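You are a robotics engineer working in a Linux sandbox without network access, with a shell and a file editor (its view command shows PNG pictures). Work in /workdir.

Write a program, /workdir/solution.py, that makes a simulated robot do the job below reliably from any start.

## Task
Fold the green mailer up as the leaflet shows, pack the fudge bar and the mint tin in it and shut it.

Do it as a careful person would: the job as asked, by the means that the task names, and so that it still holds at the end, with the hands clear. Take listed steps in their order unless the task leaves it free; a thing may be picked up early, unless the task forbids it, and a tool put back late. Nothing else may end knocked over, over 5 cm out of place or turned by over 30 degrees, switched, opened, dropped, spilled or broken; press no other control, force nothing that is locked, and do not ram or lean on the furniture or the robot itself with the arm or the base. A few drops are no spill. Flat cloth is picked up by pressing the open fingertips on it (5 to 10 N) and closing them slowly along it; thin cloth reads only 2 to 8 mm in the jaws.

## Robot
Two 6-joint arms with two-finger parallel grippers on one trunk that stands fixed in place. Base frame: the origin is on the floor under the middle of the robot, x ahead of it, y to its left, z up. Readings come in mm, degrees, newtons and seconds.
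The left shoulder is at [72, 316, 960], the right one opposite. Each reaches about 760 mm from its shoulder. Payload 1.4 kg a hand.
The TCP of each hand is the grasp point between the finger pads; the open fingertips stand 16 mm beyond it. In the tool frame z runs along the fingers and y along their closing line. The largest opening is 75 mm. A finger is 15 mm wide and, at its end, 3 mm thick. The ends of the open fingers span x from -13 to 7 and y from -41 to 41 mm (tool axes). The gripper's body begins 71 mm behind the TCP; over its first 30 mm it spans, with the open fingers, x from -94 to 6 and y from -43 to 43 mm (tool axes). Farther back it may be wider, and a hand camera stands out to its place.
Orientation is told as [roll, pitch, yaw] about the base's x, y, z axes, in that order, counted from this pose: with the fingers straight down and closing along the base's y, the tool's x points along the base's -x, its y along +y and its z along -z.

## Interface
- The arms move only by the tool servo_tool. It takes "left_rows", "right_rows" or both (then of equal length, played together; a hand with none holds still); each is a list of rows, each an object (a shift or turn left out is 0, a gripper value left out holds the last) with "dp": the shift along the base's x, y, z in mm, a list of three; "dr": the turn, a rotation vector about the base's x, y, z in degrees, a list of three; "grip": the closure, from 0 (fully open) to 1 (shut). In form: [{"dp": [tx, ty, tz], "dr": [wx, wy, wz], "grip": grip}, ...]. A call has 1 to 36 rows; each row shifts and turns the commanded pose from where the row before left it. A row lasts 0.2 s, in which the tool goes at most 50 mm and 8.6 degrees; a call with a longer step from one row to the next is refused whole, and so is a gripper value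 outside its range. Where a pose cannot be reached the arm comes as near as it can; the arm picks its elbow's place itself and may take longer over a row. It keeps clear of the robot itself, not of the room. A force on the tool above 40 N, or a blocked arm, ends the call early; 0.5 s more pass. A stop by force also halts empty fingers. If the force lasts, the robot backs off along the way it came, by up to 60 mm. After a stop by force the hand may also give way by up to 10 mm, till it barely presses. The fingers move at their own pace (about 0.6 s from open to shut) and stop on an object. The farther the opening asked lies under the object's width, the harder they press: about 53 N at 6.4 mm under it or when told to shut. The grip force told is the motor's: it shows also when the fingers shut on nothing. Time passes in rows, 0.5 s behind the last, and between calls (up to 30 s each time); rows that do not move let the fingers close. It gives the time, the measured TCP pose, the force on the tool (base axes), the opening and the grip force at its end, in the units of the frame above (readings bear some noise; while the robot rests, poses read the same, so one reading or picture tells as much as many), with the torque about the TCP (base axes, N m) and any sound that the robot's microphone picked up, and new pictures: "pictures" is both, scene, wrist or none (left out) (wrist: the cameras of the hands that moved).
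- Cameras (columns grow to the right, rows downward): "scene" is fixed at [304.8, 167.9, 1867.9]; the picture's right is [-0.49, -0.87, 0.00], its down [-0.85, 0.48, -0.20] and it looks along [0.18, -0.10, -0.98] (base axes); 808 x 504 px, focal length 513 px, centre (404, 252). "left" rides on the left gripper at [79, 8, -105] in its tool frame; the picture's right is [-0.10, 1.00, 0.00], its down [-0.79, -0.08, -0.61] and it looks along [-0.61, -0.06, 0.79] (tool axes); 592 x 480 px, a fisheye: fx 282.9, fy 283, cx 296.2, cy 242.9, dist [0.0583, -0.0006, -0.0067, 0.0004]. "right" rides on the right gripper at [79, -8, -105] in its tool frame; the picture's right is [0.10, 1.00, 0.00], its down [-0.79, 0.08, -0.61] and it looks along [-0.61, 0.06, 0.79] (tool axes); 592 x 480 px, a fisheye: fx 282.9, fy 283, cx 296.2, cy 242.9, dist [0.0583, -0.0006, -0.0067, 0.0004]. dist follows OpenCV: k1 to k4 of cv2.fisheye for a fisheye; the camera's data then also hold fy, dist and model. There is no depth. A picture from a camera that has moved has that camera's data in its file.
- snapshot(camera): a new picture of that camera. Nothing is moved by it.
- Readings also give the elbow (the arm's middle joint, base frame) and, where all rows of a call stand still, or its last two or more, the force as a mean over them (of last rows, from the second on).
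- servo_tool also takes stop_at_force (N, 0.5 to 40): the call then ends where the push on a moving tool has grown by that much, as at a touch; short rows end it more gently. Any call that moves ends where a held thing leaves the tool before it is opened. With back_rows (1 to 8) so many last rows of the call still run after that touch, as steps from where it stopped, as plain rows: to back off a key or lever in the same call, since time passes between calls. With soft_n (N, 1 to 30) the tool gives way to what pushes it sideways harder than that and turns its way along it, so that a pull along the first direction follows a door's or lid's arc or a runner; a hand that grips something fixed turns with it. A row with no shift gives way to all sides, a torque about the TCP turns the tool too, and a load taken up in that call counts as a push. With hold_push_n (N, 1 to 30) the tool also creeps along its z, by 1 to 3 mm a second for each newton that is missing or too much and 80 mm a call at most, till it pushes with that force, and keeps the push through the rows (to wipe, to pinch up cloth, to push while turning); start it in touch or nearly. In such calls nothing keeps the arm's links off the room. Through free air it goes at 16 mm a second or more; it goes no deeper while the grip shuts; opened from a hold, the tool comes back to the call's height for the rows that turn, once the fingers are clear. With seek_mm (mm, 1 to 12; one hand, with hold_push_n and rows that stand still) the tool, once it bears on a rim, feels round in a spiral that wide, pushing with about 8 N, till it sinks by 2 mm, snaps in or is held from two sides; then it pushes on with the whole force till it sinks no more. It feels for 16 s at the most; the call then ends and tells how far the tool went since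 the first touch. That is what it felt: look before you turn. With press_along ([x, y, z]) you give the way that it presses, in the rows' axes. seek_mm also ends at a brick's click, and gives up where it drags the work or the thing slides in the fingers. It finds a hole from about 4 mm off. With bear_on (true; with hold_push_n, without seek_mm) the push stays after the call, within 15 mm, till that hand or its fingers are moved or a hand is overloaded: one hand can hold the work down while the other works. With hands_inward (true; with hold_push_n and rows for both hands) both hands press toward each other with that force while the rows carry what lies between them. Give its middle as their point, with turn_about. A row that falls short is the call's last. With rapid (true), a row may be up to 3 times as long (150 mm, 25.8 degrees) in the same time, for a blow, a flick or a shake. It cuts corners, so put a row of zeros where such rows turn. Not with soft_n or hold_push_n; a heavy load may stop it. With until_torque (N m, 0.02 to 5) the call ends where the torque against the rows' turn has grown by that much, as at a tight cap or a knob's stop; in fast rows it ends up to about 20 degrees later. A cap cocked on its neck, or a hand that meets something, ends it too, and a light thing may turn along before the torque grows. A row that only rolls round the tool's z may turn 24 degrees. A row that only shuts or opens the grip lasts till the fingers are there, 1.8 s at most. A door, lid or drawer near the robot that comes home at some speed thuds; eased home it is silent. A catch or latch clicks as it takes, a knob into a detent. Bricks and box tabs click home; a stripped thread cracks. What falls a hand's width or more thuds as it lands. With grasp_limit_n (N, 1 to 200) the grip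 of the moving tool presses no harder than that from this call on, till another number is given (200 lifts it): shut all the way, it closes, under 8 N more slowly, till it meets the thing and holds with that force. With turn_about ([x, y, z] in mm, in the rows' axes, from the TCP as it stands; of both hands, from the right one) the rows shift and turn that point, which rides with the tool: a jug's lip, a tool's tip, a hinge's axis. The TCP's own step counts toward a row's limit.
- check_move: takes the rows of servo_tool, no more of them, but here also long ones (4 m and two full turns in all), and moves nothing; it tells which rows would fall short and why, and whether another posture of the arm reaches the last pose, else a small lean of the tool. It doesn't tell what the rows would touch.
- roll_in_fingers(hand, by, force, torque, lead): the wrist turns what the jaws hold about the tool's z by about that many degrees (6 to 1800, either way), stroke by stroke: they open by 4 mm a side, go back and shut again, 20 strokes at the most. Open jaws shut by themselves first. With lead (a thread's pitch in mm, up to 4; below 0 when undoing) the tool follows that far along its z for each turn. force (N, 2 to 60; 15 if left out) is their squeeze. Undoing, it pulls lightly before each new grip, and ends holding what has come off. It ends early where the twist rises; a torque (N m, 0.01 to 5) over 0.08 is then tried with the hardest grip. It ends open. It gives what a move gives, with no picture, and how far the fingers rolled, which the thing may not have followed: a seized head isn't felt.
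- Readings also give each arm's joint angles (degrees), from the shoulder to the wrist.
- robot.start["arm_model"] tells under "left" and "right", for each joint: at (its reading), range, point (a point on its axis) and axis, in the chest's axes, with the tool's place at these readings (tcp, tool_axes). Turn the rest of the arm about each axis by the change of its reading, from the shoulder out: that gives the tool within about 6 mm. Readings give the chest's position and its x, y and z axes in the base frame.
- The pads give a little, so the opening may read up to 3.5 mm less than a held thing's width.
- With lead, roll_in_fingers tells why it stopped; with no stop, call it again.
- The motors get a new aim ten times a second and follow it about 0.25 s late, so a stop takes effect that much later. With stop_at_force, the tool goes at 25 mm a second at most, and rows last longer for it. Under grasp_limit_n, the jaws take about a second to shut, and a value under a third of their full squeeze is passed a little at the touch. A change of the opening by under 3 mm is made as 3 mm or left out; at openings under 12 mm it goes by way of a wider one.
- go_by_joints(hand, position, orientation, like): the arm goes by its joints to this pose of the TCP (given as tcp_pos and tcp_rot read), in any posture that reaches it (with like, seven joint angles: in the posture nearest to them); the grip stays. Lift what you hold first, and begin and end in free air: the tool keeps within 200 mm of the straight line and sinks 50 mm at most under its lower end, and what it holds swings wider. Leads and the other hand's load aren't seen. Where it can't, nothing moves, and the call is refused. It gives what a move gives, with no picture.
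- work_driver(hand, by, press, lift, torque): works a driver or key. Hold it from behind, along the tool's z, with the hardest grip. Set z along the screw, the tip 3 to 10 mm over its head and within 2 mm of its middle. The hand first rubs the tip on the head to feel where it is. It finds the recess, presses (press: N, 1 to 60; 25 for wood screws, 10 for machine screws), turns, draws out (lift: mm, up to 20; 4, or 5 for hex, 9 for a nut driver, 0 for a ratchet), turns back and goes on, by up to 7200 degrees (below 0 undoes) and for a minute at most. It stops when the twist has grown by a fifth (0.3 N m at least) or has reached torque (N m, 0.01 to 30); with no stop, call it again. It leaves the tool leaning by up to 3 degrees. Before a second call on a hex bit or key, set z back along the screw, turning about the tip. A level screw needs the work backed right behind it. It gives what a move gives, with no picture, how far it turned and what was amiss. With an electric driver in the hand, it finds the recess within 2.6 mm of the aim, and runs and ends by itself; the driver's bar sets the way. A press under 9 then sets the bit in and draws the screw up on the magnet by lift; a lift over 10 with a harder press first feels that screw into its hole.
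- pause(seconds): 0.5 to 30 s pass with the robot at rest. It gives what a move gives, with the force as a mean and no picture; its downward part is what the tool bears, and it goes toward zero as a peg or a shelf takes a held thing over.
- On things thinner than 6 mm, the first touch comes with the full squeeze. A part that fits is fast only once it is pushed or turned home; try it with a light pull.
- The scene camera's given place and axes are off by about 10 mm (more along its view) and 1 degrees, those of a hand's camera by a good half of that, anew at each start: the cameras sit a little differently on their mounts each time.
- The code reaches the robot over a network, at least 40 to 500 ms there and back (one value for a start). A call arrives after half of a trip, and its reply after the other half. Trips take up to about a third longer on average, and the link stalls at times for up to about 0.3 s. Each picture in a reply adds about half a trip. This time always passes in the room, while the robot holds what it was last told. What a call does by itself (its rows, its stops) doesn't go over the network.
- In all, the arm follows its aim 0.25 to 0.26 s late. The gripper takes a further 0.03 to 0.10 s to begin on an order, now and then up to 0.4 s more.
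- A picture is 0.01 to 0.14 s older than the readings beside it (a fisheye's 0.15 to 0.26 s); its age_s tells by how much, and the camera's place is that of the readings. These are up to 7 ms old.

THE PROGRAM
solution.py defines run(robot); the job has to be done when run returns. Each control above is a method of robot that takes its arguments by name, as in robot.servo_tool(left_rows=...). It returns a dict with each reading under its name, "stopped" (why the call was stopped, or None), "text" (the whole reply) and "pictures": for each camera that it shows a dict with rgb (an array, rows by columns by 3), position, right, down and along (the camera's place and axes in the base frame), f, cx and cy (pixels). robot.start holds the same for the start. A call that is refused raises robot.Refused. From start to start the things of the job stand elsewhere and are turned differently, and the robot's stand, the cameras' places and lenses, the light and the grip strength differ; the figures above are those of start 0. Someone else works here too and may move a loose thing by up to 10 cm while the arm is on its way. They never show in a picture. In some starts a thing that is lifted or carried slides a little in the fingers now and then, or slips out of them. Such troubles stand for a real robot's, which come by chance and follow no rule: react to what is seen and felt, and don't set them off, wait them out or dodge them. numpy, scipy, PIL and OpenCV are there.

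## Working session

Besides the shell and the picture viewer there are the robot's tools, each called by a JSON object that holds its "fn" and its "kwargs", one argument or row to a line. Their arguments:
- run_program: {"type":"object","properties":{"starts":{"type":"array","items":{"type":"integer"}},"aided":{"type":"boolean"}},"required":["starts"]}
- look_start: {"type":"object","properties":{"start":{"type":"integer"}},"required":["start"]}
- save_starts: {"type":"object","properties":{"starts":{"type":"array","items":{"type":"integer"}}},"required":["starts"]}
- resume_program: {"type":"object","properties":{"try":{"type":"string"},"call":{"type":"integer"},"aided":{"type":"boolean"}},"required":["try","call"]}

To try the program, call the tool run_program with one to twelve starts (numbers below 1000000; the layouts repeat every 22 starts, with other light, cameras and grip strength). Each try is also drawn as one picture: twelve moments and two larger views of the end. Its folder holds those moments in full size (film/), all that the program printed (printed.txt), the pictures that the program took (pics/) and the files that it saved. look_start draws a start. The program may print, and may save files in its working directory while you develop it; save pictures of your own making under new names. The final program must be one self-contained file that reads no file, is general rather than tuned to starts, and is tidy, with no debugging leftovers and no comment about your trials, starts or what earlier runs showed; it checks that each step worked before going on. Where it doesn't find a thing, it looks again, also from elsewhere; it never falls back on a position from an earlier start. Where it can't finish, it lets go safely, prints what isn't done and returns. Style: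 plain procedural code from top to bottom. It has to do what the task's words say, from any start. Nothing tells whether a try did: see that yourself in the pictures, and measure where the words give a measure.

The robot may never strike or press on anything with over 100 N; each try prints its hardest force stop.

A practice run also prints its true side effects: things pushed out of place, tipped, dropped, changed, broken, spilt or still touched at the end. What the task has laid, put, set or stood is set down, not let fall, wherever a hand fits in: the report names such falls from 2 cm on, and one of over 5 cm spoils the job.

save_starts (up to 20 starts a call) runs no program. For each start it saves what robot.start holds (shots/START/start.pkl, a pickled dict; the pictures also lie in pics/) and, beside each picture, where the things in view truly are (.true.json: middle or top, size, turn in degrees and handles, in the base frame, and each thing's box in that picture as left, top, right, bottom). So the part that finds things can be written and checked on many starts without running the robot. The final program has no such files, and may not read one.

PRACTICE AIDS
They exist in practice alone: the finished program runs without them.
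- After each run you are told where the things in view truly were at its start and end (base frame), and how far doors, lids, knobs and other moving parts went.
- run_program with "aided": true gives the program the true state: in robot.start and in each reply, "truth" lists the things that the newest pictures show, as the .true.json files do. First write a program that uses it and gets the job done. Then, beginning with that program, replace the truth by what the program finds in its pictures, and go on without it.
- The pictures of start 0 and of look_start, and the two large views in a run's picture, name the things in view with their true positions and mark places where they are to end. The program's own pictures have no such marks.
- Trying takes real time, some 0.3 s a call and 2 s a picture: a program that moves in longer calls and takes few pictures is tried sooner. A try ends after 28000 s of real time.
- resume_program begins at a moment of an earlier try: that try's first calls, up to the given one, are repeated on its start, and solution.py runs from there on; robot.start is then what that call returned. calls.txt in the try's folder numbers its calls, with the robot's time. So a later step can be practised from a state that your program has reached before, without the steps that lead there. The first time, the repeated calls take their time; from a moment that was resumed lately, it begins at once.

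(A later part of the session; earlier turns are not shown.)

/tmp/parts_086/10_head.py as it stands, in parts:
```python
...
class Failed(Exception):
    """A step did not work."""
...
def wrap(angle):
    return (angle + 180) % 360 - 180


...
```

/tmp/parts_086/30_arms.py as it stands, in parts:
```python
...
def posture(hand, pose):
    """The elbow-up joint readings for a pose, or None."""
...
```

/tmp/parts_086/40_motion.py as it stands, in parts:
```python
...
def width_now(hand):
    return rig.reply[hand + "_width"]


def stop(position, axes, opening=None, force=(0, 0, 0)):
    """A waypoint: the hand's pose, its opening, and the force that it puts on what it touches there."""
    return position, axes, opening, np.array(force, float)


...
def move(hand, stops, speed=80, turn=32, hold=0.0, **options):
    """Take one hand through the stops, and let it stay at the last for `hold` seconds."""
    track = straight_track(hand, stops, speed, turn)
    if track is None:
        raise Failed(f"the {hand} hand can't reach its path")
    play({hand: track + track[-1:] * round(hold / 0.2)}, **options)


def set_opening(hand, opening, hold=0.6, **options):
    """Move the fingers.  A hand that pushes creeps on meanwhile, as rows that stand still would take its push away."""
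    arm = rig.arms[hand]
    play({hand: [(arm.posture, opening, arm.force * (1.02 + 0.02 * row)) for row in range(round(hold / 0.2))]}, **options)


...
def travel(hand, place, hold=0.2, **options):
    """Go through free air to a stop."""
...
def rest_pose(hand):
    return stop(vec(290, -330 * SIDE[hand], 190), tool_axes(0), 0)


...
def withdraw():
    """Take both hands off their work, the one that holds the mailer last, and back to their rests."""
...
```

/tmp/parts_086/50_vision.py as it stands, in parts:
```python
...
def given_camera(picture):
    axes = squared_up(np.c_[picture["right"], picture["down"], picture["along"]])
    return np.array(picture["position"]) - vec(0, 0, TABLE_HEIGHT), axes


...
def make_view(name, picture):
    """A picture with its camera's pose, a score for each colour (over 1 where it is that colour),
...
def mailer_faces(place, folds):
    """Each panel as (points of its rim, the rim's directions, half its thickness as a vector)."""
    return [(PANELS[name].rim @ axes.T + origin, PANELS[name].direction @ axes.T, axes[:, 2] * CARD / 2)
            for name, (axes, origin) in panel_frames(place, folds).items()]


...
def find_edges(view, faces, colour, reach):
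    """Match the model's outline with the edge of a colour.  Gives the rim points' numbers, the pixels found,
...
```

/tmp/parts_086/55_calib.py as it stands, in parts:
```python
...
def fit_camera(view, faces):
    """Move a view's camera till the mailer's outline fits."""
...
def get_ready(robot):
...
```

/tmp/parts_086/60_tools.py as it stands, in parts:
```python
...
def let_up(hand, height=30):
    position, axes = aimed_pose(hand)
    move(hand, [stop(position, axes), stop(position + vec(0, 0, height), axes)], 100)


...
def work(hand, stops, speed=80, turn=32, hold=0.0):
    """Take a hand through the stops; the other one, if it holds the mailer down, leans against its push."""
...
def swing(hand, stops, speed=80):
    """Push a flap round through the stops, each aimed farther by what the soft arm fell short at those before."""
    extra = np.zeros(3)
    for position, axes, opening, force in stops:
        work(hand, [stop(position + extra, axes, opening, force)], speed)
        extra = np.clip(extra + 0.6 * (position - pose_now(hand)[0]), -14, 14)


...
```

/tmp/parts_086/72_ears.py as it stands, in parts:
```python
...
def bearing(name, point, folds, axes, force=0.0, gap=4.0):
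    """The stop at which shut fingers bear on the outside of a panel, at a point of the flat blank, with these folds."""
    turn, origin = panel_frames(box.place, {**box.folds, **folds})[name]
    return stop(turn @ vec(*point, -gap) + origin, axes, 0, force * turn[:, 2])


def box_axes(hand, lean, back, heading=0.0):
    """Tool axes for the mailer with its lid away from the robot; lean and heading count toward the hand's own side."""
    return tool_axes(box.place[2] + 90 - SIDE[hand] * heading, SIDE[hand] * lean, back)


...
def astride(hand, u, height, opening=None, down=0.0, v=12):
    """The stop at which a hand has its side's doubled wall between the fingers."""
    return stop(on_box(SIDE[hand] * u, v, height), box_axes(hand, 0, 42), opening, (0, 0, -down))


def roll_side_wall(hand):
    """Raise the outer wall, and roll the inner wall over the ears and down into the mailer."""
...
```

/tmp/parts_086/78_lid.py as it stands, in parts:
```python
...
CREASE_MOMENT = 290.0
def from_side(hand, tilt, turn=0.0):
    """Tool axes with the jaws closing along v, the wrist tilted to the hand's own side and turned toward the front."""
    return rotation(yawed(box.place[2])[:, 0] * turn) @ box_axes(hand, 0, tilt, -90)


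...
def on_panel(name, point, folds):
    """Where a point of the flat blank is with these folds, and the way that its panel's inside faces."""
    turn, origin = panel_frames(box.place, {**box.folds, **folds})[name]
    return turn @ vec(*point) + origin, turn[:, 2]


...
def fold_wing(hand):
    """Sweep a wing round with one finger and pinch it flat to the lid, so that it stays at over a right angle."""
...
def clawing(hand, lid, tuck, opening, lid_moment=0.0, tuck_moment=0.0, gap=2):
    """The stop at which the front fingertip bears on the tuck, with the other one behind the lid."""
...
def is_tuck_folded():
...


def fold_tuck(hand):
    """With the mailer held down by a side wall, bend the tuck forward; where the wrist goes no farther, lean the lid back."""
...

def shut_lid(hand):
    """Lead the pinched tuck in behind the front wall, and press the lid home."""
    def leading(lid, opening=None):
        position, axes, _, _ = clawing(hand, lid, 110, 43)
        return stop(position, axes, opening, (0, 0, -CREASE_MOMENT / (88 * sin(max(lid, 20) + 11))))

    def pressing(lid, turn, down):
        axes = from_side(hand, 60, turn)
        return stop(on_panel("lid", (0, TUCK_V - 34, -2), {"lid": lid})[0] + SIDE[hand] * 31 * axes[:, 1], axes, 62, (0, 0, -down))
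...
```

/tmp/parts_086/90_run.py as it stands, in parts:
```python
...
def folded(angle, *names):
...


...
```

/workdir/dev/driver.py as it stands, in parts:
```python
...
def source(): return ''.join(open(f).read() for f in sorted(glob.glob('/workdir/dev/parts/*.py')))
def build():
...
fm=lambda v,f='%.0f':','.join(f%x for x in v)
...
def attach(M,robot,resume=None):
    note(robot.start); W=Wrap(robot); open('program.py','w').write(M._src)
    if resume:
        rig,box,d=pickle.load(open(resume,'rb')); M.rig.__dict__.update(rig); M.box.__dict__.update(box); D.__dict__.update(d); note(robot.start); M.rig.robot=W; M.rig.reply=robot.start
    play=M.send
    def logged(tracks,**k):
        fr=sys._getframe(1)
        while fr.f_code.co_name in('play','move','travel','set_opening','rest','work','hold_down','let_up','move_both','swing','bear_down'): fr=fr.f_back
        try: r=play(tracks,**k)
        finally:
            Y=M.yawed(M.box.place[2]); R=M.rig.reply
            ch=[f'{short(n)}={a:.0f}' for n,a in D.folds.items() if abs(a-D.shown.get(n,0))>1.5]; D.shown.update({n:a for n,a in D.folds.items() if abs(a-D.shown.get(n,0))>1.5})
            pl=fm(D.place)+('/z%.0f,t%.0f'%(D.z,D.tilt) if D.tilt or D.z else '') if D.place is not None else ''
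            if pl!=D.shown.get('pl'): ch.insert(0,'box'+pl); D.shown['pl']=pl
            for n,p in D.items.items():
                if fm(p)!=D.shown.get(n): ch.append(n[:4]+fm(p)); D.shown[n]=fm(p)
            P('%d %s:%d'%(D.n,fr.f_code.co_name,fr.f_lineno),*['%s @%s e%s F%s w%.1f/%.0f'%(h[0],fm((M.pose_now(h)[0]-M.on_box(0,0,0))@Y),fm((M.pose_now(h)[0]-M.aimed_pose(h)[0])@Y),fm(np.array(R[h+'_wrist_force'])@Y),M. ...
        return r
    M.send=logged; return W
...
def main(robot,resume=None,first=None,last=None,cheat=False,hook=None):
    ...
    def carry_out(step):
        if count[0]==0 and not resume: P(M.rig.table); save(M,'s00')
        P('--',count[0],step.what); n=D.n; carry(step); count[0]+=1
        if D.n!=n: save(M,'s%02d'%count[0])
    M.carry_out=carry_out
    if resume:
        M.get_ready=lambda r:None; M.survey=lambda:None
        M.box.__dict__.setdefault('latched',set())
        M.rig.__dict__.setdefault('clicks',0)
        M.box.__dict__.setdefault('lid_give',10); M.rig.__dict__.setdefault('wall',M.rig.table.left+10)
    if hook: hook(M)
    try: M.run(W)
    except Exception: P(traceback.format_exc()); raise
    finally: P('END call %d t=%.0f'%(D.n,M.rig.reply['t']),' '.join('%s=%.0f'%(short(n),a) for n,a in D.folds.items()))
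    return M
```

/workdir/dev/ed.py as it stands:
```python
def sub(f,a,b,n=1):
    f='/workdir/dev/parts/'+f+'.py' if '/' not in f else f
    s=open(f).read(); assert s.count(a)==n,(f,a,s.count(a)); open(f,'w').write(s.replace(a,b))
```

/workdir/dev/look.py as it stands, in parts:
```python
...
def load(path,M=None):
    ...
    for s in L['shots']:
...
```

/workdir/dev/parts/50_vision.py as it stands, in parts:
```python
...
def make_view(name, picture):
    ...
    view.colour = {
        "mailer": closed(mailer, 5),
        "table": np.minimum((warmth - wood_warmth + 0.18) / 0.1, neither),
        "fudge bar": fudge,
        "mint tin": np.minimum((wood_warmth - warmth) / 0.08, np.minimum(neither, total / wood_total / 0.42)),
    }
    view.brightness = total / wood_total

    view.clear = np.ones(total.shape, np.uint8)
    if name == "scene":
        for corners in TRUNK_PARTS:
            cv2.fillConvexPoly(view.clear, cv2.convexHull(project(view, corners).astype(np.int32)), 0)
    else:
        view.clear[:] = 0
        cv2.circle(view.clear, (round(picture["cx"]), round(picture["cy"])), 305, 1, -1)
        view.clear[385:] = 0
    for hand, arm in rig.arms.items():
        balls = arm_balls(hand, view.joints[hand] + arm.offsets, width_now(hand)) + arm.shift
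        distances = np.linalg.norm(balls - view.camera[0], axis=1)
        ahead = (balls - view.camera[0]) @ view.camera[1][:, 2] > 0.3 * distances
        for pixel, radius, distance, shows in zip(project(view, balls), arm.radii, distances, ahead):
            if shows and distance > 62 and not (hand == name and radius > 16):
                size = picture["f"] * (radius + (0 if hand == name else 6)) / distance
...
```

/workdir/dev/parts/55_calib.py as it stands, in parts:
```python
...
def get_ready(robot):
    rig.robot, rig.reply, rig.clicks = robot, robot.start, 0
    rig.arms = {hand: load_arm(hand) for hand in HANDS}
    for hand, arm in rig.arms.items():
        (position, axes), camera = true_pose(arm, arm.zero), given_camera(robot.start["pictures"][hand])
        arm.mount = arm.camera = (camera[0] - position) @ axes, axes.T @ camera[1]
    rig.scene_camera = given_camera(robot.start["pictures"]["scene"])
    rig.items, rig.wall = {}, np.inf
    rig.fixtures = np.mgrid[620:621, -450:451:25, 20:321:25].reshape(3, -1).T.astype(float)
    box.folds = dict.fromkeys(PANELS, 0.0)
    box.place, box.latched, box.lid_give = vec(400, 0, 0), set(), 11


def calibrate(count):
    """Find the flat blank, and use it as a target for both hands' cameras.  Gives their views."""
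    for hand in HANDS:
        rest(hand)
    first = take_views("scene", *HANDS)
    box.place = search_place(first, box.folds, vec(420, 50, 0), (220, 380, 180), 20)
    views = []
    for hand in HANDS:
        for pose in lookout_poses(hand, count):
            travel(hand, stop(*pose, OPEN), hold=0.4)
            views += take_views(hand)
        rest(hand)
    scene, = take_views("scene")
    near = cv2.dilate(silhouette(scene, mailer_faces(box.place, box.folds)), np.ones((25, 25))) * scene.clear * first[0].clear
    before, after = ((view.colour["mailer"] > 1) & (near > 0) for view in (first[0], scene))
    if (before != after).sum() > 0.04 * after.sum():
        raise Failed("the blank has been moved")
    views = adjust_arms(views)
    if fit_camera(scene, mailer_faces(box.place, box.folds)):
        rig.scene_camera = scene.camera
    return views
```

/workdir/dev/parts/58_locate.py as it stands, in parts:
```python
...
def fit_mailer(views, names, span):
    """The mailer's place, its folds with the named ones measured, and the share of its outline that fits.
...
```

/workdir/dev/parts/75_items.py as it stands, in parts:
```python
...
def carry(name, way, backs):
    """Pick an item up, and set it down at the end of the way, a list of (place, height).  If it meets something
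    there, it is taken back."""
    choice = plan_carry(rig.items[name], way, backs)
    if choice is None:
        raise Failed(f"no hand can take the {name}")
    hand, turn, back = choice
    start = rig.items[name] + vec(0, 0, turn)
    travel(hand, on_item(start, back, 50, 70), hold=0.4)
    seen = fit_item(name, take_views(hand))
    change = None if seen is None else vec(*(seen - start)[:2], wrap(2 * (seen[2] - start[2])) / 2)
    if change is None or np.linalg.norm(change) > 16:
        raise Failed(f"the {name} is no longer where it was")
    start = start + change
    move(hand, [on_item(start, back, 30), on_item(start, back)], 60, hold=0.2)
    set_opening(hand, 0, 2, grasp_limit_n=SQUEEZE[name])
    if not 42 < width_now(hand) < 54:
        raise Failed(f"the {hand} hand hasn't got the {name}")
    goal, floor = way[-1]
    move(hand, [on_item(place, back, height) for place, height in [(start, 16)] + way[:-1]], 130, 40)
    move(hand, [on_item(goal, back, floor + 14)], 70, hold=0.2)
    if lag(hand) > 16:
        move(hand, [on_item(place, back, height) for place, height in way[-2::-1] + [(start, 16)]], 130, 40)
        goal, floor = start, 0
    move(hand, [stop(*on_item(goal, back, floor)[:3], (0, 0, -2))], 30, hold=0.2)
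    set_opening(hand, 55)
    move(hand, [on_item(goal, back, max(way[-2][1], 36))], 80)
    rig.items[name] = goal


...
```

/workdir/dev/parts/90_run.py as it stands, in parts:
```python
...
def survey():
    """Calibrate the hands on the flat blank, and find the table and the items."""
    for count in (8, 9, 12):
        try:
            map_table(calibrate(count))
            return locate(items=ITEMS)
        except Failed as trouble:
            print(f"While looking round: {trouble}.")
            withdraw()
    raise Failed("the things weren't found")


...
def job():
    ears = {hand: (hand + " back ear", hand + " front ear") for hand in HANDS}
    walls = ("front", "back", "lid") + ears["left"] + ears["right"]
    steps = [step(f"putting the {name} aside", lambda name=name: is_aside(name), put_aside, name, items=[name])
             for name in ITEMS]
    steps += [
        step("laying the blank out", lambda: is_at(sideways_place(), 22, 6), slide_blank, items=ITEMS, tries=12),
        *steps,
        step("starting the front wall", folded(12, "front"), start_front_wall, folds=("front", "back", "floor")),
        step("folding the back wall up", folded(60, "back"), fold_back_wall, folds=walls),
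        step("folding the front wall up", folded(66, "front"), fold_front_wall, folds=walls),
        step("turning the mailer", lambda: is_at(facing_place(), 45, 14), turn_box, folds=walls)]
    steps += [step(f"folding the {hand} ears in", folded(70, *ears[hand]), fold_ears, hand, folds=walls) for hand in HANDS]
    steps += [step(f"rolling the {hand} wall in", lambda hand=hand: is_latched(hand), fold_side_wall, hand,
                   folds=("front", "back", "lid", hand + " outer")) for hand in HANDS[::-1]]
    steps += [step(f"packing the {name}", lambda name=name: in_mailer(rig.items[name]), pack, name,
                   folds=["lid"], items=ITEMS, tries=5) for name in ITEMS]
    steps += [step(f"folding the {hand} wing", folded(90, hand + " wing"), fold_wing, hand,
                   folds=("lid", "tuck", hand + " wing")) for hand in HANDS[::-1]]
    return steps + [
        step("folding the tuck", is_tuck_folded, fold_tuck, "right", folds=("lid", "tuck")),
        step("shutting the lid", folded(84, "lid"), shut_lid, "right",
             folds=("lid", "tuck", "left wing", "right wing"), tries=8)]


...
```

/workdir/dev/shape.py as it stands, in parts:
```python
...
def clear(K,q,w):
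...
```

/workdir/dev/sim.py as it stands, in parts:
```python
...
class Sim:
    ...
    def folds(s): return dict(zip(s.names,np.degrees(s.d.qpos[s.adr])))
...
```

```bash
cd /workdir && cat > /tmp/e3.py <<'EOF'
import sys; sys.path.insert(0,'dev')
from ed import sub
sub('75_items', 'np.linalg.norm(change) > 16', 'np.linalg.norm(change) > 25')
sub('90_run', 'folded(84, "lid")', 'folded(80, "lid")')
s=open('dev/parts/78_lid.py').read(); i=s.index('def shut_lid(hand):')
open('dev/parts/78_lid.py','w').write(s[:i]+'''def lead_tuck_in(hand):
    """Claw the tuck round, pinch it to the lid, and lead it in behind the front wall."""
    def leading(lid, opening=None):
        position, axes, _, _ = clawing(hand, lid, 110, 43)
        return stop(position, axes, opening, (0, 0, -CREASE_MOMENT / (88 * sin(max(lid, 20) + 11))))

    lean, start = box.folds["lid"], min(box.folds["tuck"], 66)
    travel(hand, clawing(hand, lean, start, 62, gap=35))
    move(hand, [clawing(hand, lean, start, 62, gap=7)], 50)
    swing(hand, [clawing(hand, lean + share * box.lid_give, tuck, 62, *moments, 7) for share, tuck, *moments in (
        (0.4, start + 2, 80, 60), (0.65, 74, 130, 110), (0.8, 84, 140, 150), (0.9, 95, 140, 185), (1, 108, 160, 230))], 60)
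    move(hand, [leading(lean + box.lid_give + 3, 46)], 50)
    set_opening(hand, 0, 1.2, grasp_limit_n=13)
    for lid in np.linspace(lean + box.lid_give + 16, 65, 5):
        if not 22 < width_now(hand) < 54 or lag(hand) > 21:
            set_opening(hand, OPEN)
            move(hand, [clawing(hand, lean + 15, start, OPEN, gap=gap) for gap in (0, 60)], 60)
            box.folds["lid"] = lean + lid / 4
            raise Failed("the tuck has slipped from under the finger")
        move(hand, [leading(lid)], 50)
    set_opening(hand, 62, 0.4)


def shut_lid(hand):
    """Get the tuck in and press the lid home.  A tuck or a wing that has sprung back is folded again instead."""
    def pressing(lid, turn, down):
        axes = from_side(hand, 60, turn)
        return stop(on_panel("lid", (0, TUCK_V - 34, -2), {"lid": lid})[0] + SIDE[hand] * 31 * axes[:, 1], axes, 62, (0, 0, -down))

    slack_wings = [side for side in HANDS if box.folds[side + " wing"] < 86]
    if box.folds["lid"] + box.folds["tuck"] > 150:
        travel(hand, pressing(box.folds["lid"] - 18, 15, 0))
    elif not is_tuck_folded():
        return fold_tuck(hand)
    elif slack_wings:
        return fold_wing(slack_wings[0])
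    else:
        lead_tuck_in(hand)
    move(hand, [pressing(73, 15, 4)], 60)
    move(hand, [pressing(80, 0, 5), pressing(90, 0, 12)], 30, hold=1)
    move(hand, [pressing(90, 0, 0)])
    let_up(hand, 80)
    box.folds.update(lid=90, tuck=90)


''')
EOF
python3 /tmp/e3.py; python3 -c "import sys; sys.path.insert(0,'dev'); import driver; driver.build()"; grep -c . runs/086_start41/log.txt; sed -n '/-- 12/,/-- 13/p' runs/086_start41/log.txt | sed -E 's/ r @.* w2\.[0-9]\/[0-9]+//' | cut -c1-120 | sed -n 14,70p
```

```text
464
314 roll_side_wall:1389 l @-79,9,17 e6,-3,-7 F1,0,2 w45.9/0 li=68 lo=88 lfe=89 
315 roll_side_wall:1390 l @-82,11,16 e8,-1,-4 F1,-2,4 w21.3/11 lt=82 li=86 
316 pinch_wall:1404 l @-88,11,15 e2,-1,-5 F-0,0,-0 w8.6/40 box406,-5,-91/z1,t0 lt=73 li=108 
317 slide_down_wall:1415 l @-88,11,15 e2,-1,-5 F0,1,-1 w13.6/0 li=106 
318 slide_down_wall:1416 l @-88,11,15 e2,-1,-5 F1,-0,-0 w8.7/34 
319 slide_down_wall:1415 l @-88,11,15 e2,-1,-5 F1,1,-1 w13.8/0 
320 slide_down_wall:1416 l @-88,11,15 e2,-1,-5 F1,1,0 w8.7/33 box406,-4,-91/z1,t0 lt=75 
321 slide_down_wall:1415 l @-88,11,15 e2,-1,-5 F2,-0,-1 w13.8/0 
322 slide_down_wall:1416 l @-88,11,15 e2,-1,-5 F0,0,0 w8.7/33 
323 slide_down_wall:1415 l @-88,11,15 e2,-1,-5 F0,0,-0 w13.8/0 li=104 
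324 slide_down_wall:1416 l @-88,11,15 e2,-1,-5 F1,-0,-0 w8.9/19 
325 slide_down_wall:1415 l @-88,11,15 e2,-1,-5 F1,-0,-1 w13.9/0 
326 slide_down_wall:1416 l @-88,11,15 e2,-1,-5 F1,1,-0 w8.8/28 lt=76 
327 slide_down_wall:1415 l @-88,11,15 e2,-1,-5 F-0,-0,-1 w13.8/0 
328 slide_down_wall:1416 l @-88,11,15 e2,-1,-5 F0,-0,1 w8.7/32 
329 slide_down_wall:1415 l @-88,11,15 e2,-1,-5 F0,-0,0 w13.8/0 
330 slide_down_wall:1416 l @-88,11,15 e2,-1,-5 F1,0,-0 w8.9/20 
331 slide_down_wall:1415 l @-88,11,15 e2,-1,-5 F1,-0,-0 w13.9/0 
332 slide_down_wall:1416 l @-88,11,15 e2,-1,-5 F-0,0,0 w8.8/28 
333 slide_down_wall:1415 l @-88,11,15 e2,-1,-5 F0,0,-1 w13.8/0 
334 slide_down_wall:1416 l @-88,11,15 e2,-1,-5 F0,0,1 w8.7/32 
335 slide_down_wall:1415 l @-88,11,15 e2,-1,-5 F0,-1,-2 w13.8/0 li=102 
336 slide_down_wall:1416 l @-88,11,15 e2,-1,-5 F0,0,0 w8.7/33 
337 seat_tabs:1443 l @-88,11,15 e2,-1,-5 F1,1,-1 w8.7/32 
338 pinch_wall:1404 l @-88,11,15 e2,-1,-5 F0,-0,-0 w8.7/35 
339 slide_down_wall:1415 l @-88,11,15 e2,-1,-5 F1,0,-0 w13.8/0 
340 slide_down_wall:1416 l @-88,11,15 e2,-1,-5 F1,1,-0 w8.7/33 
341 slide_down_wall:1415 l @-88,11,15 e2,-1,-5 F-0,-0,-1 w13.8/0 
342 slide_down_wall:1416 l @-88,11,16 e2,-1,-4 F0,-0,0 w8.7/32 
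343 slide_down_wall:1415 l @-88,11,16 e2,-1,-4 F0,-1,-0 w13.8/0 
344 slide_down_wall:1416 l @-88,11,16 e2,-1,-4 F-0,0,-0 w8.7/33 
345 slide_down_wall:1415 l @-88,11,16 e2,-1,-4 F1,-0,-1 w13.8/0 
346 slide_down_wall:1416 l @-88,11,16 e2,-1,-4 F-0,-0,-0 w8.7/32 box406,-4,-90/z1,t0 lt=78 
347 slide_down_wall:1415 l @-88,11,16 e2,-1,-4 F-0,-1,0 w13.8/0 box406,-4,-90 
348 slide_down_wall:1416 l @-88,12,16 e2,-0,-4 F1,-0,1 w9.0/20 
349 slide_down_wall:1415 l @-89,12,16 e1,-0,-4 F-1,-0,-0 w14.0/0 
350 slide_down_wall:1416 l @-88,13,16 e2,1,-4 F0,-0,1 w8.8/28 lo=90 
351 slide_down_wall:1415 l @-88,13,17 e2,1,-3 F2,2,-2 w13.8/0 
352 slide_down_wall:1416 l @-88,13,16 e2,1,-4 F0,0,1 w9.0/18 
353 slide_down_wall:1418 l @-87,20,14 e3,-4,6 F-1,-8,14 w9.0/18 box411,-5,-92 
354 press_home:1396 l @-86,19,10 e4,-5,2 F-3,-9,20 w9.1/19 lt=80 li=101 B=89  heard: click, click
355 press_home:1396 l @-85,18,9 e5,-6,1 F-4,-8,24 w9.0/19 
356 press_home:1396 l @-85,17,8 e5,-7,-0 F-2,-7,28 w9.0/19 
357 press_home:1399 l @-87,20,11 e3,-4,4 F-1,-6,15 w9.0/19 
358 seat_tabs:1435 l @-85,20,10 e5,-4,3 F-3,-6,15 w16.1/1 lt=85 li=94 
359 press_home:1396 l @-84,18,8 e6,-6,0 F-1,-5,20 w16.1/0 lt=89 li=91 
360 press_home:1396 l @-83,18,8 e7,-6,-0 F-1,-7,27 w16.1/1 
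361 press_home:1399 l @-84,20,10 e6,-4,2 F-1,-7,15 w16.1/0 
362 seat_tabs:1444 l @-91,-12,91 e-1,3,-4 F-1,-0,-1 w35.8/0 box411,-5,-92/z1,t0 
363 fold_side_wall:1467 l @-331,-103,186 e-1,-1,-4 F1,4,0 w0.0/0 
364 release_front_wall:1320 box409,-2,-91/z1,t0 
365 release_front_wall:1321 r @5,-54,32 e0,3,3 F1,-1,0 w36.5/0 box409,-2,-90 
366 release_front_wall:1322 r @7,-56,93 e2,0,-1 F-0,-1,-3 w36.5/0 
367 looks:917 r @328,-99,189 e-2,3,-1 F0,0,-1 w0.0/44 
370 LOCATE n=3 cpu1 402,-1,-90 err 5.1,1.7,0.4 F=90/90 B=90/89 L=-0/1 lo=87/90  share 0.93 
== s13 call 370 t=793
-- 13 packing the fudge bar
```

```bash
cd /workdir && cat > /tmp/e4.py <<'EOF'
import sys; sys.path.insert(0,'dev')
from ed import sub
sub('72_ears', '''    work(hand, [astride(hand, 85, 62, 66, 6), astride(hand, 85, 42, 58, 8), astride(hand, 85, 24, 46, 4)], 60, hold=0.4)
    work(hand, [astride(hand, 87, 20, 32, 2), astride(hand, 90, 20, 16)], 20)
''', '''    box.folds.update({f"{hand} {part}": 90 for part in ("outer", "top", "inner", "front ear", "back ear")})
    work(hand, [astride(hand, 85, 62, 66, 6), astride(hand, 85, 42, 58, 8), astride(hand, 85, 24, 46, 4)], 60, hold=0.4)


def raise_rolled_wall(hand):
    """Stand a rolled wall that has sprung open up with the outer finger, and bring the inner finger down on it."""
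    s, name = SIDE[hand], hand + " outer"

    def behind(angle, radius, lean, opening, force=0.0):
        position, axes, _, push = bearing(name, (s * (FLOOR_U + radius), 12), {name: angle}, box_axes(hand, lean, 42), force, 3)
        return stop(position + s * axes[:, 1] * opening / 2, axes, opening, push)

    travel(hand, behind(35, 100, 42, 66))
    move(hand, [behind(35, 54, 42, 66)])
    work(hand, [behind(angle, 50, 42, 66, 5) for angle in (55, 75, 94)], 60)
    work(hand, [behind(94, 44, 15, 56, 5), behind(92, 26, 0, 38, 2)], 60, hold=0.4)
    box.folds[name] = 90
''')
sub('72_ears', '''    roll_side_wall(hand)
    box.folds.update({f"{hand} {part}": 90 for part in ("outer", "top", "inner", "front ear", "back ear")})
''', '''    if box.folds[hand + " top"]:
        raise_rolled_wall(hand)
    else:
        roll_side_wall(hand)
    work(hand, [astride(hand, 87, 20, 32, 2), astride(hand, 90, 20, 16)], 20)
''')
EOF
python3 /tmp/e4.py; cat > solution.py <<'EOF'
import sys; sys.path.insert(0,'/workdir/dev')
import driver
def hook(M):
    f=M.slide_down_wall; done=set()
    def g(hand):
        if hand not in done:
            done.add(hand); raise M.Failed('forced')
        return f(hand)
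    M.slide_down_wall=g
def run(robot): driver.main(robot,'086_start45/s11',11,13,hook=hook)
EOF
for d in runs/08[036]_*; do awk '/slide_down_wall/ && / w[89]\.[0-9]\//{ if (match($0,/w[89]\.[0-9]\/[0-9]+/)) {split(substr($0,RSTART,RLENGTH),a,"/"); printf "%s ",a[2]} } /heard: click/{ if (match($0,/F[-0-9]+,[-0-9]+,[-0-9]+/)) {split(substr($0,RSTART,RLENGTH),b,","); printf "[click %s %s] ",b[3],$2}} END{print ""}' $d/log.txt | sed 's/:[0-9]*\]/]/g; s/ press_home//g'; done
```

```text
11 9 [click 20] 12 9 [click 21] 
30 30 26 13 10 [click 12 slide_down_wall] 26 29 12 10 [click 12 slide_down_wall] 
22 11 31 31 11 11 [click 21] 28 29 28 28 28 27 28 28 11 9 [click 11 slide_down_wall] 
24 21 21 21 24 13 37 37 12 10 [click 18] 24 24 12 12 [click 16] 
13 11 [click 19] 34 22 30 20 27 20 27 30 31 32 34 32 19 19 [click 23] 
13 35 35 18 19 [click 25] 22 29 30 30 30 29 29 19 [click 1 slide_down_wall] 25 
22 9 10 [click 19] 24 23 20 20 11 13 [click 24] 
22 24 17 18 [click 15 slide_down_wall] 22 13 9 [click 27] 
12 11 [click 14] 25 13 13 [click 20] 
12 10 [click 19] 32 32 31 31 32 30 32 31 30 13 12 [click 15] 
26 12 14 [click 17] 34 32 32 13 10 [click 20] 
24 22 13 33 32 29 23 22 20 10 11 [click 22] 28 27 27 [click 2 slide_down_wall] 27 27 26 27 11 12 
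16 17 [click 23] 29 28 26 27 27 27 26 17 16 [click 21] 
23 23 22 16 17 [click 20] 27 25 24 24 23 10 12 [click 17] 
26 30 19 19 [click 19] 34 33 33 19 28 32 20 28 32 33 33 32 33 32 20 28 18 18 [click 20] 
22 22 23 23 23 14 11 [click 17] 24 28 27 27 26 11 12 [click 14 slide_down_wall] 
24 23 23 25 25 12 9 [click 14] 22 26 27 26 27 10 11 [click 15 slide_down_wall] 
29 19 19 19 13 13 [click 17] 22 12 10 [click 18] 
12 33 33 30 29 29 28 29 28 18 19 [click 22] 26 31 19 20 [click 24] 
```

{"fn": "resume_program", "kwargs": {
  "try": "086_start45",
  "call": 205,
  "aided": true
}}

```text
start 45: the program ran to its end; ended at 664 s after 129 calls; force stops 0; side effects: none; picture: runs/087_start45/film.png
truly, at the start (base frame, mm): green mailer middle [363.0, 119.0, 741.0], turned -176.0 degrees; fudge bar middle [277.0, 330.0, 749.0], turned 164.0 degrees; green mailer inside top [363.0, 115.0, 743.0], turned -176.0 degrees; mint tin middle [360.0, -280.0, 749.0], turned -88.0 degrees; green mailer right lid wing middle [270.0, -63.0, 741.0], turned to 0.0 degrees (shut 90.0, open 0.0); green mailer right back ear middle [254.0, 25.0, 741.0], turned to 0.0 degrees (shut 90.0, open 0.0); green mailer lid middle [375.0, -55.0, 741.0], turned to -0.0 degrees (shut 90.0, open 0.0); green mailer back wall middle [369.0, 31.0, 741.0], turned to -0.0 degrees (shut 90.0, open 0.0); green mailer right outer wall middle [238.0, 110.0, 741.0], turned to -0.0 degrees (shut 90.0, open 0.0); green mailer right wall top middle [204.0, 108.0, 741.0], turned to -0.0 degrees (shut 90.0, open 0.0); green mailer tuck flap middle [381.0, -137.0, 741.0], turned to -0.0 degrees (shut 90.0, open 0.0); green mailer right inner wall middle [169.0, 106.0, 741.0], turned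 to -0.0 degrees (shut 90.0, open 0.0); green mailer front wall middle [357.0, 207.0, 741.0], turned to 0.0 degrees (shut 90.0, open 0.0); green mailer right front ear middle [242.0, 198.0, 741.0], turned to -0.0 degrees (shut 90.0, open 0.0); green mailer left lid wing middle [480.0, -48.0, 741.0], turned to 0.0 degrees (shut 90.0, open 0.0); green mailer left back ear middle [484.0, 41.0, 741.0], turned to 0.0 degrees (shut 90.0, open 0.0)
truly, at the end (base frame, mm): green mailer middle [401.0, -4.0, 741.0], turned -91.0 degrees; fudge bar middle [362.0, 437.0, 749.0], turned 179.0 degrees; green mailer inside top [405.0, -4.0, 743.0], turned -91.0 degrees; mint tin middle [351.0, -439.0, 749.0], turned 180.0 degrees; green mailer right lid wing middle [454.0, -110.0, 860.0], turned to 1.3 degrees (shut 90.0, open 0.0); green mailer left lid wing middle [458.0, 101.0, 860.0], turned to 0.1 degrees (shut 90.0, open 0.0); green mailer right wall top middle [399.0, -94.0, 805.0], turned to 88.7 degrees (shut 90.0, open 0.0); green mailer left wall top middle [403.0, 87.0, 805.0], turned to 88.4 degrees (shut 90.0, open 0.0); green mailer right outer wall middle [399.0, -97.0, 773.0], turned to 89.6 degrees (shut 90.0, open 0.0); green mailer left outer wall middle [403.0, 90.0, 773.0], turned to 89.6 degrees (shut 90.0, open 0.0); green mailer right inner wall middle [400.0, -90.0, 774.0], turned to 90.7 degrees (shut 90.0, open 0.0); green mailer left inner wall middle [403.0, 83.0, 774.0], turned to 90.9 degrees (shut 90.0, open 0.0); green mailer tuck flap middle [455.0, -5.0, 942.0], turned to 1.1 degrees (shut 90.0, open 0.0); chocolate mousse middle [250.0, -650.0, 769.0], turned -90.0 degrees; green mailer front wall middle [344.0, -2.0, 773.0], turned to 89.3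 degrees (shut 90.0, open 0.0); green mailer lid middle [456.0, -5.0, 859.0], turned to 0.4 degrees (shut 90.0, open 0.0)
truly, parts that move: green mailer right lid wing turns from 90 (shut) to 0 (open) degrees: 0 at the start, 0 to 5.5 on the way, 1.3 at the end; green mailer right back ear turns from 90 (shut) to 0 (open) degrees: 0 at the start, -45.7 to 154.1 on the way, 89.5 at the end; green mailer lid turns from 90 (shut) to 0 (open) degrees: -0 at the start, -0 to 10.5 on the way, 0.4 at the end; green mailer back wall turns from 90 (shut) to 0 (open) degrees: -0 at the start, -0 to 153 on the way, 90.5 at the end; green mailer right outer wall turns from 90 (shut) to 0 (open) degrees: -0 at the start, -0 to 90.4 on the way, 89.6 at the end; green mailer right wall top turns from 90 (shut) to 0 (open) degrees: -0 at the start, -0 to 91.3 on the way, 88.7 at the end; green mailer tuck flap turns from 90 (shut) to 0 (open) degrees: -0 at the start, -0 to 3.4 on the way, 1.1 at the end; green mailer right inner wall turns from 90 (shut) to 0 (open) degrees: -0 at the start, -0 to 110.2 on the way, 90.7 at the end
While rolling the right wall in: forced.
While rolling the left wall in: forced.
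The mailer is folded, packed and shut.
```

```bash
cd /workdir; grep -E "LOCATE|raise_rolled|let_go|draw_back|PRINT|stand_back|pinch_wall" runs/087_start45/log.txt | sed -E 's/ [lr] @[-0-9,]+ e[-0-9,]+ F[-0-9,]+ w2\.[0-9]\/[0-9]+//' | cut -c1-140
```

```text
210 stand_back_wall:1366 r @173,126,109 e1,-2,0 F-0,-1,-0 w0.0/41 
211 stand_back_wall:1367 r @110,87,124 e0,0,-3 F0,4,-0 w0.0/40 B=83 
212 stand_back_wall:1368 r @111,47,131 e1,5,1 F0,2,-1 w0.0/41 box401,-2,-90/z4,t3 rw=6 L=3 B=92 F=92 
213 stand_back_wall:1369 r @171,74,129 e-1,-0,-0 F-1,-4,1 w0.0/41 box401,-2,-90/z1,t0 rw=1 L=1 F=89 
222 pinch_wall:1424 r @89,10,19 e-1,-2,-1 F1,-1,2 w8.5/37 box402,1,-89 rt=70 ri=110 
PRINT While rolling the right wall in: forced.
223 let_go:496 r @89,10,19 e-1,-2,-1 F1,-0,0 w39.4/0 ri=94 
224 draw_back:504 r @91,-37,117 e2,-1,-4 F0,-0,-1 w39.4/0 box402,1,-89/z1,t0 ro=50 rt=49 ri=58 
225 let_go:491 box403,1,-89/z1,t0 
226 let_go:496 l @-6,-54,30 e1,1,3 F1,0,0 w40.5/0 box403,1,-89 F=82 
227 draw_back:504 l @-59,-53,123 e-1,0,-3 F-0,0,-1 w40.5/0 
234 LOCATE n=3 cpu1 401,4,-89 err -0.2,-0.1,-0.4 F=85/82 B=88/88 L=2/1 ro=49/50  share 0.87 
241 stand_back_wall:1366 r @174,127,109 e2,-1,1 F-0,-3,-0 w0.0/19 box397,1,-90/z1,t0 
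242 stand_back_wall:1367 r @111,87,125 e1,-0,-1 F1,3,-1 w0.0/20 
243 stand_back_wall:1368 r @111,50,131 e1,7,2 F1,3,-1 w0.0/19 box397,0,-90/z4,t3 rw=4 L=6 B=91 F=92 
244 stand_back_wall:1369 r @172,74,130 e-0,-0,1 F-3,-4,1 w0.0/19 box397,0,-90/z1,t0 rw=1 L=1 F=89 
245 raise_rolled_wall:1406 r @153,13,77 e0,1,0 F1,1,-4 w66.0/0 box397,0,-90 
246 raise_rolled_wall:1407 r @116,12,52 e0,-0,1 F2,-2,4 w66.0/0 rt=53 ri=61 
247 raise_rolled_wall:1408 r @69,10,74 e-1,-2,0 F4,2,-2 w66.0/1 ro=90 rt=49 ri=58 
248 raise_rolled_wall:1409 r @72,15,35 e-6,3,7 F2,0,3 w38.4/0 box398,1,-89 rt=67 ri=75 
250 pinch_wall:1424 r @88,14,22 e-2,2,2 F-1,-1,2 w8.5/36 rt=71 ri=109 
270 LOCATE n=3 cpu1 398,2,-89 err 0.7,0.0,0.6 F=90/89 B=90/91 L=3/1 ro=97/90  share 0.81 
283 pinch_wall:1424 l @-88,11,19 e2,-1,-1 F1,0,1 w8.5/37 lt=70 li=110 
PRINT While rolling the left wall in: forced.
284 let_go:496 l @-88,11,19 e2,-1,-1 F1,-0,-0 w39.4/0 
285 draw_back:504 l @-89,-36,118 e-1,-0,-3 F0,-0,-0 w39.4/0 
286 let_go:491 box400,-4,-90/z1,t0 
287 let_go:496 r @7,-58,31 e-1,1,3 F1,-1,1 w39.4/0 box400,-4,-90 
288 draw_back:504 r @59,-58,124 e-0,-1,-3 F-1,-0,-1 w39.4/0 
295 LOCATE n=3 cpu1 401,-2,-90 err 2.5,-0.8,-0.2 F=90/91 B=90/91 L=3/1 lo=88/90  share 0.91 
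302 raise_rolled_wall:1406 l @-154,13,78 e-1,1,1 F0,-0,0 w66.0/0 
303 raise_rolled_wall:1407 l @-116,11,52 e-1,-1,1 F-2,-3,2 w66.0/0 lt=48 li=68 
304 raise_rolled_wall:1408 l @-69,11,74 e1,-1,1 F-3,-1,-2 w66.0/1 box398,-5,-91 lo=90 lt=44 li=64 
305 raise_rolled_wall:1409 l @-73,15,36 e5,3,8 F-2,-1,2 w37.1/1 lt=62 li=82 
307 pinch_wall:1424 l @-89,14,22 e1,2,2 F0,-0,2 w8.5/36 lt=70 li=110 
334 LOCATE n=3 cpu1 402,-1,-91 err 2.7,-0.5,-0.5 F=90/89 B=90/90 L=3/0 lo=87/90  share 0.85 
PRINT The mailer is folded, packed and shut.
```

```bash
cd /workdir; ls runs/086_start48 | head -40; cat runs/086_start48/printed.txt | tail -5
```

```text
calls.txt
film
film.png
log.txt
looks
pics
printed.txt
program.py
s00.pkl
s01.pkl
s02.pkl
s03.pkl
s06.pkl
s07.pkl
s08.pkl
s09.pkl
s10.pkl
s11.pkl
s12.pkl
s13.pkl
s14.pkl
s15.pkl
s16.pkl
s17.pkl
s18.pkl
s19.pkl
solution.py
The mailer is folded, packed and shut.
```

View /workdir/runs/086_start48/film.png

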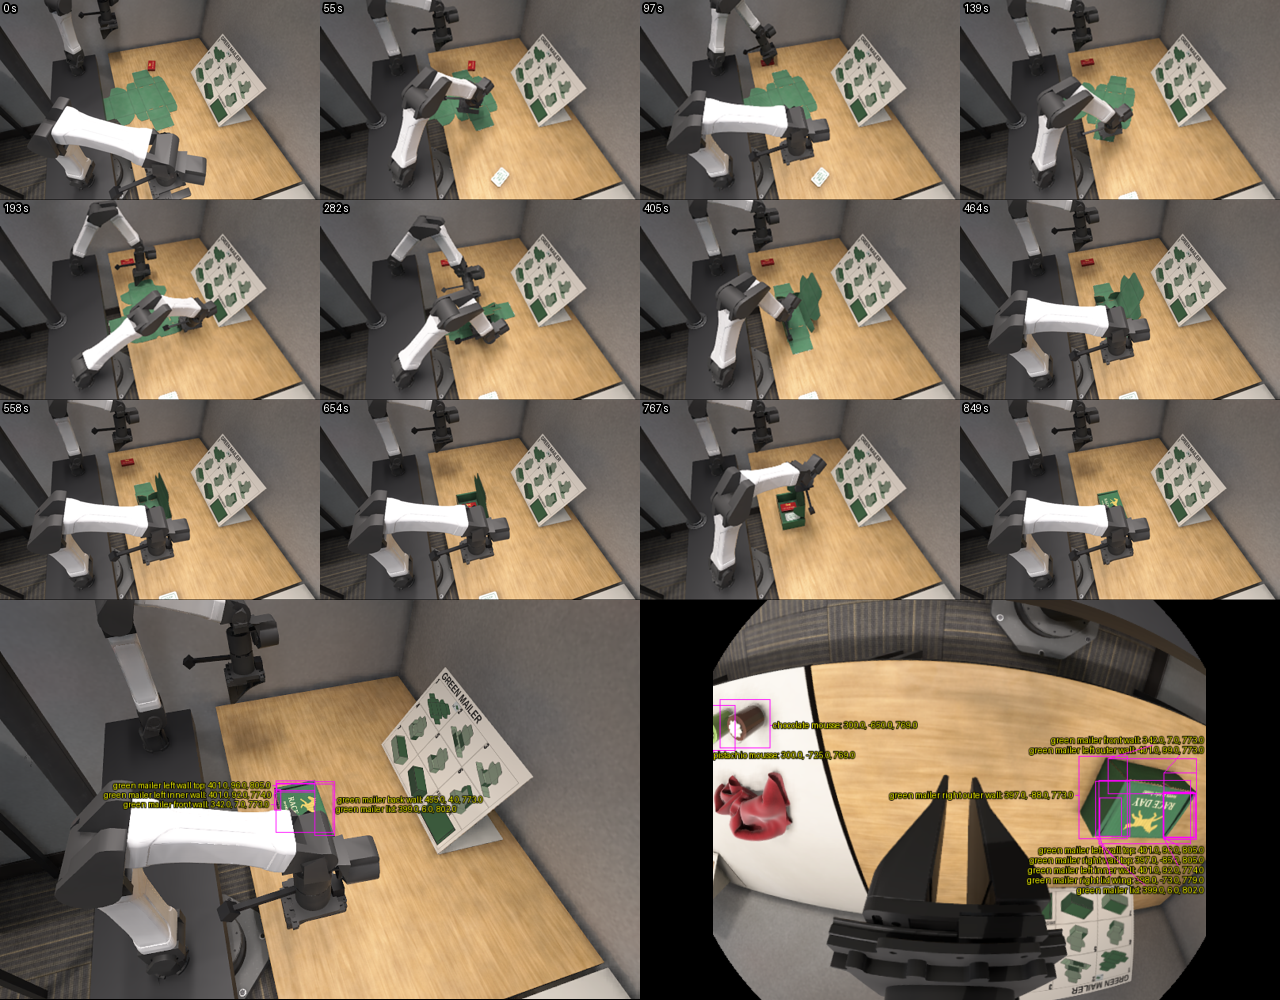

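```bash
cd /workdir && cat > /tmp/vis.py <<'EOF'
import sys; sys.path.insert(0,'/workdir/dev')
import pickle,glob,json,types,numpy as np
from driver import build
R=[]
for d in sorted(glob.glob('/workdir/shots/*'),key=lambda d:int(d.split('/')[-1])):
    M=build(); S=pickle.load(open(d+'/start.pkl','rb')); M.get_ready(types.SimpleNamespace(start=S)); rep=dict(S)
    for h in M.HANDS:
        q=np.zeros(7); q[M.JOINTS]=M.posture(h,M.rest_pose(h)); rep[h+'_joint angles']=q; rep[h+'_width']=0
    M.rig.reply=rep; v=M.make_view('scene',S['pictures']['scene']); place=None
    for f in glob.glob(d+'/pics/*.true.json'):
        J=json.load(open(f)); J=J if isinstance(J,list) else J.get('things',J.get('truth'))
        for t in J:
            if t['name']=='green mailer': place=np.array([*t['centre'][:2],t['yaw']],float)
    if place is None: continue
    n=[]
    for p,fo in ((place,{}),(M.vec(400,-45,0),{}),(M.vec(400,0,-90),{'front':80,'back':70,**{h+e:90 for h in M.HANDS for e in(' back ear',' front ear')}})):
        n.append(M.find_edges(v,M.mailer_faces(p,{**M.box.folds,**fo}),'mailer',3)[3])
    R.append((int(d.split('/')[-1]),*n,*M.rig.scene_camera[0].round()))
R=np.array(R).astype(int); print(len(R))
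for k in (1,2,3): print(k,np.percentile(R[:,k],[0,5,25,50,100])); print(R[np.argsort(R[:,k])[:4]].tolist())
EOF
python3 /tmp/vis.py
```

```text
60
1 [ 85.  163.2 235.8 265.  275. ]
[[25, 85, 126, 182, -574, -717, 1199], [48, 122, 129, 145, 252, -585, 864], [16, 148, 145, 143, -3, -691, 700], [3, 164, 152, 164, -108, 97, 1270]]
2 [126.  151.7 256.  268.5 277. ]
[[25, 85, 126, 182, -574, -717, 1199], [48, 122, 129, 145, 252, -585, 864], [16, 148, 145, 143, -3, -691, 700], [3, 164, 152, 164, -108, 97, 1270]]
3 [143.  181.1 280.  306.5 348. ]
[[16, 148, 145, 143, -3, -691, 700], [48, 122, 129, 145, 252, -585, 864], [3, 164, 152, 164, -108, 97, 1270], [25, 85, 126, 182, -574, -717, 1199]]
```

```bash
cd /workdir && cat > /tmp/noscene.py <<'EOF'
import sys; sys.path.insert(0,'/workdir/dev')
from look import *
def one(d):
    out=[]
    fs=sorted(glob.glob(d+'/looks/*.pkl'))
    for f in fs[1::2]:
        M,L,views=load(f); T=L['truth']
        if L['fn']!='locate' or M.box.latched: continue
        views[0].clear[:]=0
        p,folds,sh=M.fit_mailer(views[:3],list(L['args'][0]) if L['args'] else [],(30,30,10))
        out.append(fm(np.r_[(p-T['place'])[:2],M.wrap(p[2]-T['place'][2])])+('/%.2f'%sh if sh<.8 else ''))
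    return d[5:]+' '+' '.join(out)
if __name__=='__main__':
    from multiprocessing import Pool
    with Pool(2) as p:
        for r in p.map(one,sys.argv[1:]): print(r)
EOF
OMP_NUM_THREADS=1 python3 /tmp/noscene.py runs/086_* runs/083_start{25,44}
```

```text
086_start36 3,3,0 4,3,0 4,2,0 4,1,1 4,1,1 5,-0,1 3,2,0 2,3,0
086_start37 -0,-0,-0 -0,-1,-0 -0,0,-0 -2,-1,-0 1,-3,-0 -4,-2,0 -3,-1,-0
086_start39 2,-2,0 1,-2,0 -4,-5,-0 -4,-7,-1 1,-8,-0 -3,-5,-0
086_start41 -0,-2,0 -0,-2,0 -0,-1,0 -3,-1,0 -2,-2,-0 -0,-2,0 3,-7,0 -1,-1,0 -1,-2,-0
086_start45 6,-1,-0 7,-2,-0 7,-1,0 3,3,-0 1,-5,-0 5,-1,-0
086_start46 1,-4,-0 1,-4,-0 0,-4,-0 -3,-4,-1 -4,-5,-1 2,-4,-1 -1,-4,-1
086_start47 4,-2,0 4,-2,0 4,-2,0 4,-2,-0 6,-1,1 5,-5,1 6,-2,-0 5,-1,-0
086_start48 1,-3,-1 1,-3,-0 1,-3,-0 -1,-3,-1 -0,-3,-1 2,-7,-1 0,-3,-1 0,-3,-1
083_start25 4,-2,0 4,-2,-0 4,-2,-0 -20,-6,11/0.22 3,-1,-0 2,-3,0 4,-2,1 5,-1,-0
083_start44 2,-2,-1 2,-2,-1 -1,-2,-0 2,-1,-1 2,-2,-0 1,-3,0
```

```bash
cd /workdir && cat > /tmp/e5.py <<'EOF'
import sys; sys.path.insert(0,'dev')
from ed import sub
sub('50_vision', '''    view.clear = np.ones(total.shape, np.uint8)
    if name == "scene":
        for corners in TRUNK_PARTS:
''', '''    view.clear = np.zeros(total.shape, np.uint8)
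    if name == "scene":
        view.clear[:] = rig.trusts_scene
        for corners in TRUNK_PARTS:
''')
sub('50_vision', '''        view.clear[:] = 0
''', '')
sub('55_calib', '''    rig.scene_camera = given_camera(robot.start["pictures"]["scene"])
''', '''    rig.scene_camera, rig.trusts_scene = given_camera(robot.start["pictures"]["scene"]), True
''')
sub('55_calib', '''    if fit_camera(scene, mailer_faces(box.place, box.folds)):
        rig.scene_camera = scene.camera
''', '''    rig.trusts_scene = fit_camera(scene, mailer_faces(box.place, box.folds)) is not None
    rig.scene_camera = scene.camera
''')
sub('55_calib', '''use it as a target for both hands' cameras.  Gives their views."""''', '''use it as a target for all three cameras.  Gives the hands' views."""''')
sub('90_run', '''    except Failed as trouble:
        withdraw()
        print(f"Stopped''', '''    except Exception as trouble:
        withdraw()
        print(f"Stopped''')
sub('dev/look.py','M.rig.__dict__.update(rig);','M.rig.trusts_scene=True; M.rig.__dict__.update(rig);')
sub('dev/driver.py',"        M.rig.__dict__.setdefault('clicks',0)\n","        M.rig.__dict__.setdefault('clicks',0); M.rig.__dict__.setdefault('trusts_scene',True); M.rig.__dict__.setdefault('sways',{h:np.eye(3) for h in M.HANDS})\n")
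EOF
python3 /tmp/e5.py; cat > dev/lint.py <<'EOF'
import sys,ast,re,builtins; sys.path.insert(0,'/workdir/dev'); import driver
src=driver.source(); T=ast.parse(src)
loads=[n.id for n in ast.walk(T) if isinstance(n,ast.Name) and isinstance(n.ctx,ast.Load)]
top=set()
for n in T.body:
    if isinstance(n,(ast.FunctionDef,ast.ClassDef)): top.add(n.name)
    elif isinstance(n,ast.Assign): top|={x.id for t in n.targets for x in ast.walk(t) if isinstance(x,ast.Name)}
    elif isinstance(n,(ast.Import,ast.ImportFrom)): top|={a.asname or a.name for a in n.names}
print('unused top',[t for t in top if t not in loads])
for f in T.body:
    if isinstance(f,ast.FunctionDef):
        st={n.id for n in ast.walk(f) if isinstance(n,ast.Name) and isinstance(n.ctx,ast.Store)}|{n.arg for n in ast.walk(f) if isinstance(n,ast.arg)}|{n.name for n in ast.walk(f) if isinstance(n,(ast.FunctionDef,ast.ExceptHandler)) and n is not f and n.name}
        ld={n.id for n in ast.walk(f) if isinstance(n,ast.Name) and isinstance(n.ctx,ast.Load)}
        u=st-ld-{'_'}; m=ld-st-top-set(dir(builtins)); sh=st&top
        if u or m or sh: print(f.name,'unused',u,'undefined',m,'shadows',sh)
attrs=[n for n in ast.walk(T) if isinstance(n,ast.Attribute)]
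print('attrs never read',{n.attr for n in attrs if isinstance(n.ctx,ast.Store)}-{n.attr for n in attrs if isinstance(n.ctx,ast.Load)})
L=src.split('\n'); print(len(L),'lines; >120:',sum(len(l)>120 for l in L),'max',max(map(len,L)),'triple blanks',len(re.findall(r'\n\n\n\n',src)))
EOF
python3 dev/lint.py
```

```text
unused top ['run']
rotation unused set() undefined set() shadows {'rotvec'}
along_outline unused set() undefined set() shadows {'step'}
load_arm unused set() undefined set() shadows {'rest'}
solve_joints unused set() undefined set() shadows {'step'}
straight_track unused set() undefined set() shadows {'swing'}
search_place unused set() undefined set() shadows {'step', 'placed'}
room_beside_work unused set() undefined set() shadows {'step'}
attempt unused set() undefined set() shadows {'step'}
carry_out unused set() undefined set() shadows {'step'}
run unused set() undefined set() shadows {'step'}
attrs never read set()
1834 lines; >120: 36 max 147 triple blanks 2
```

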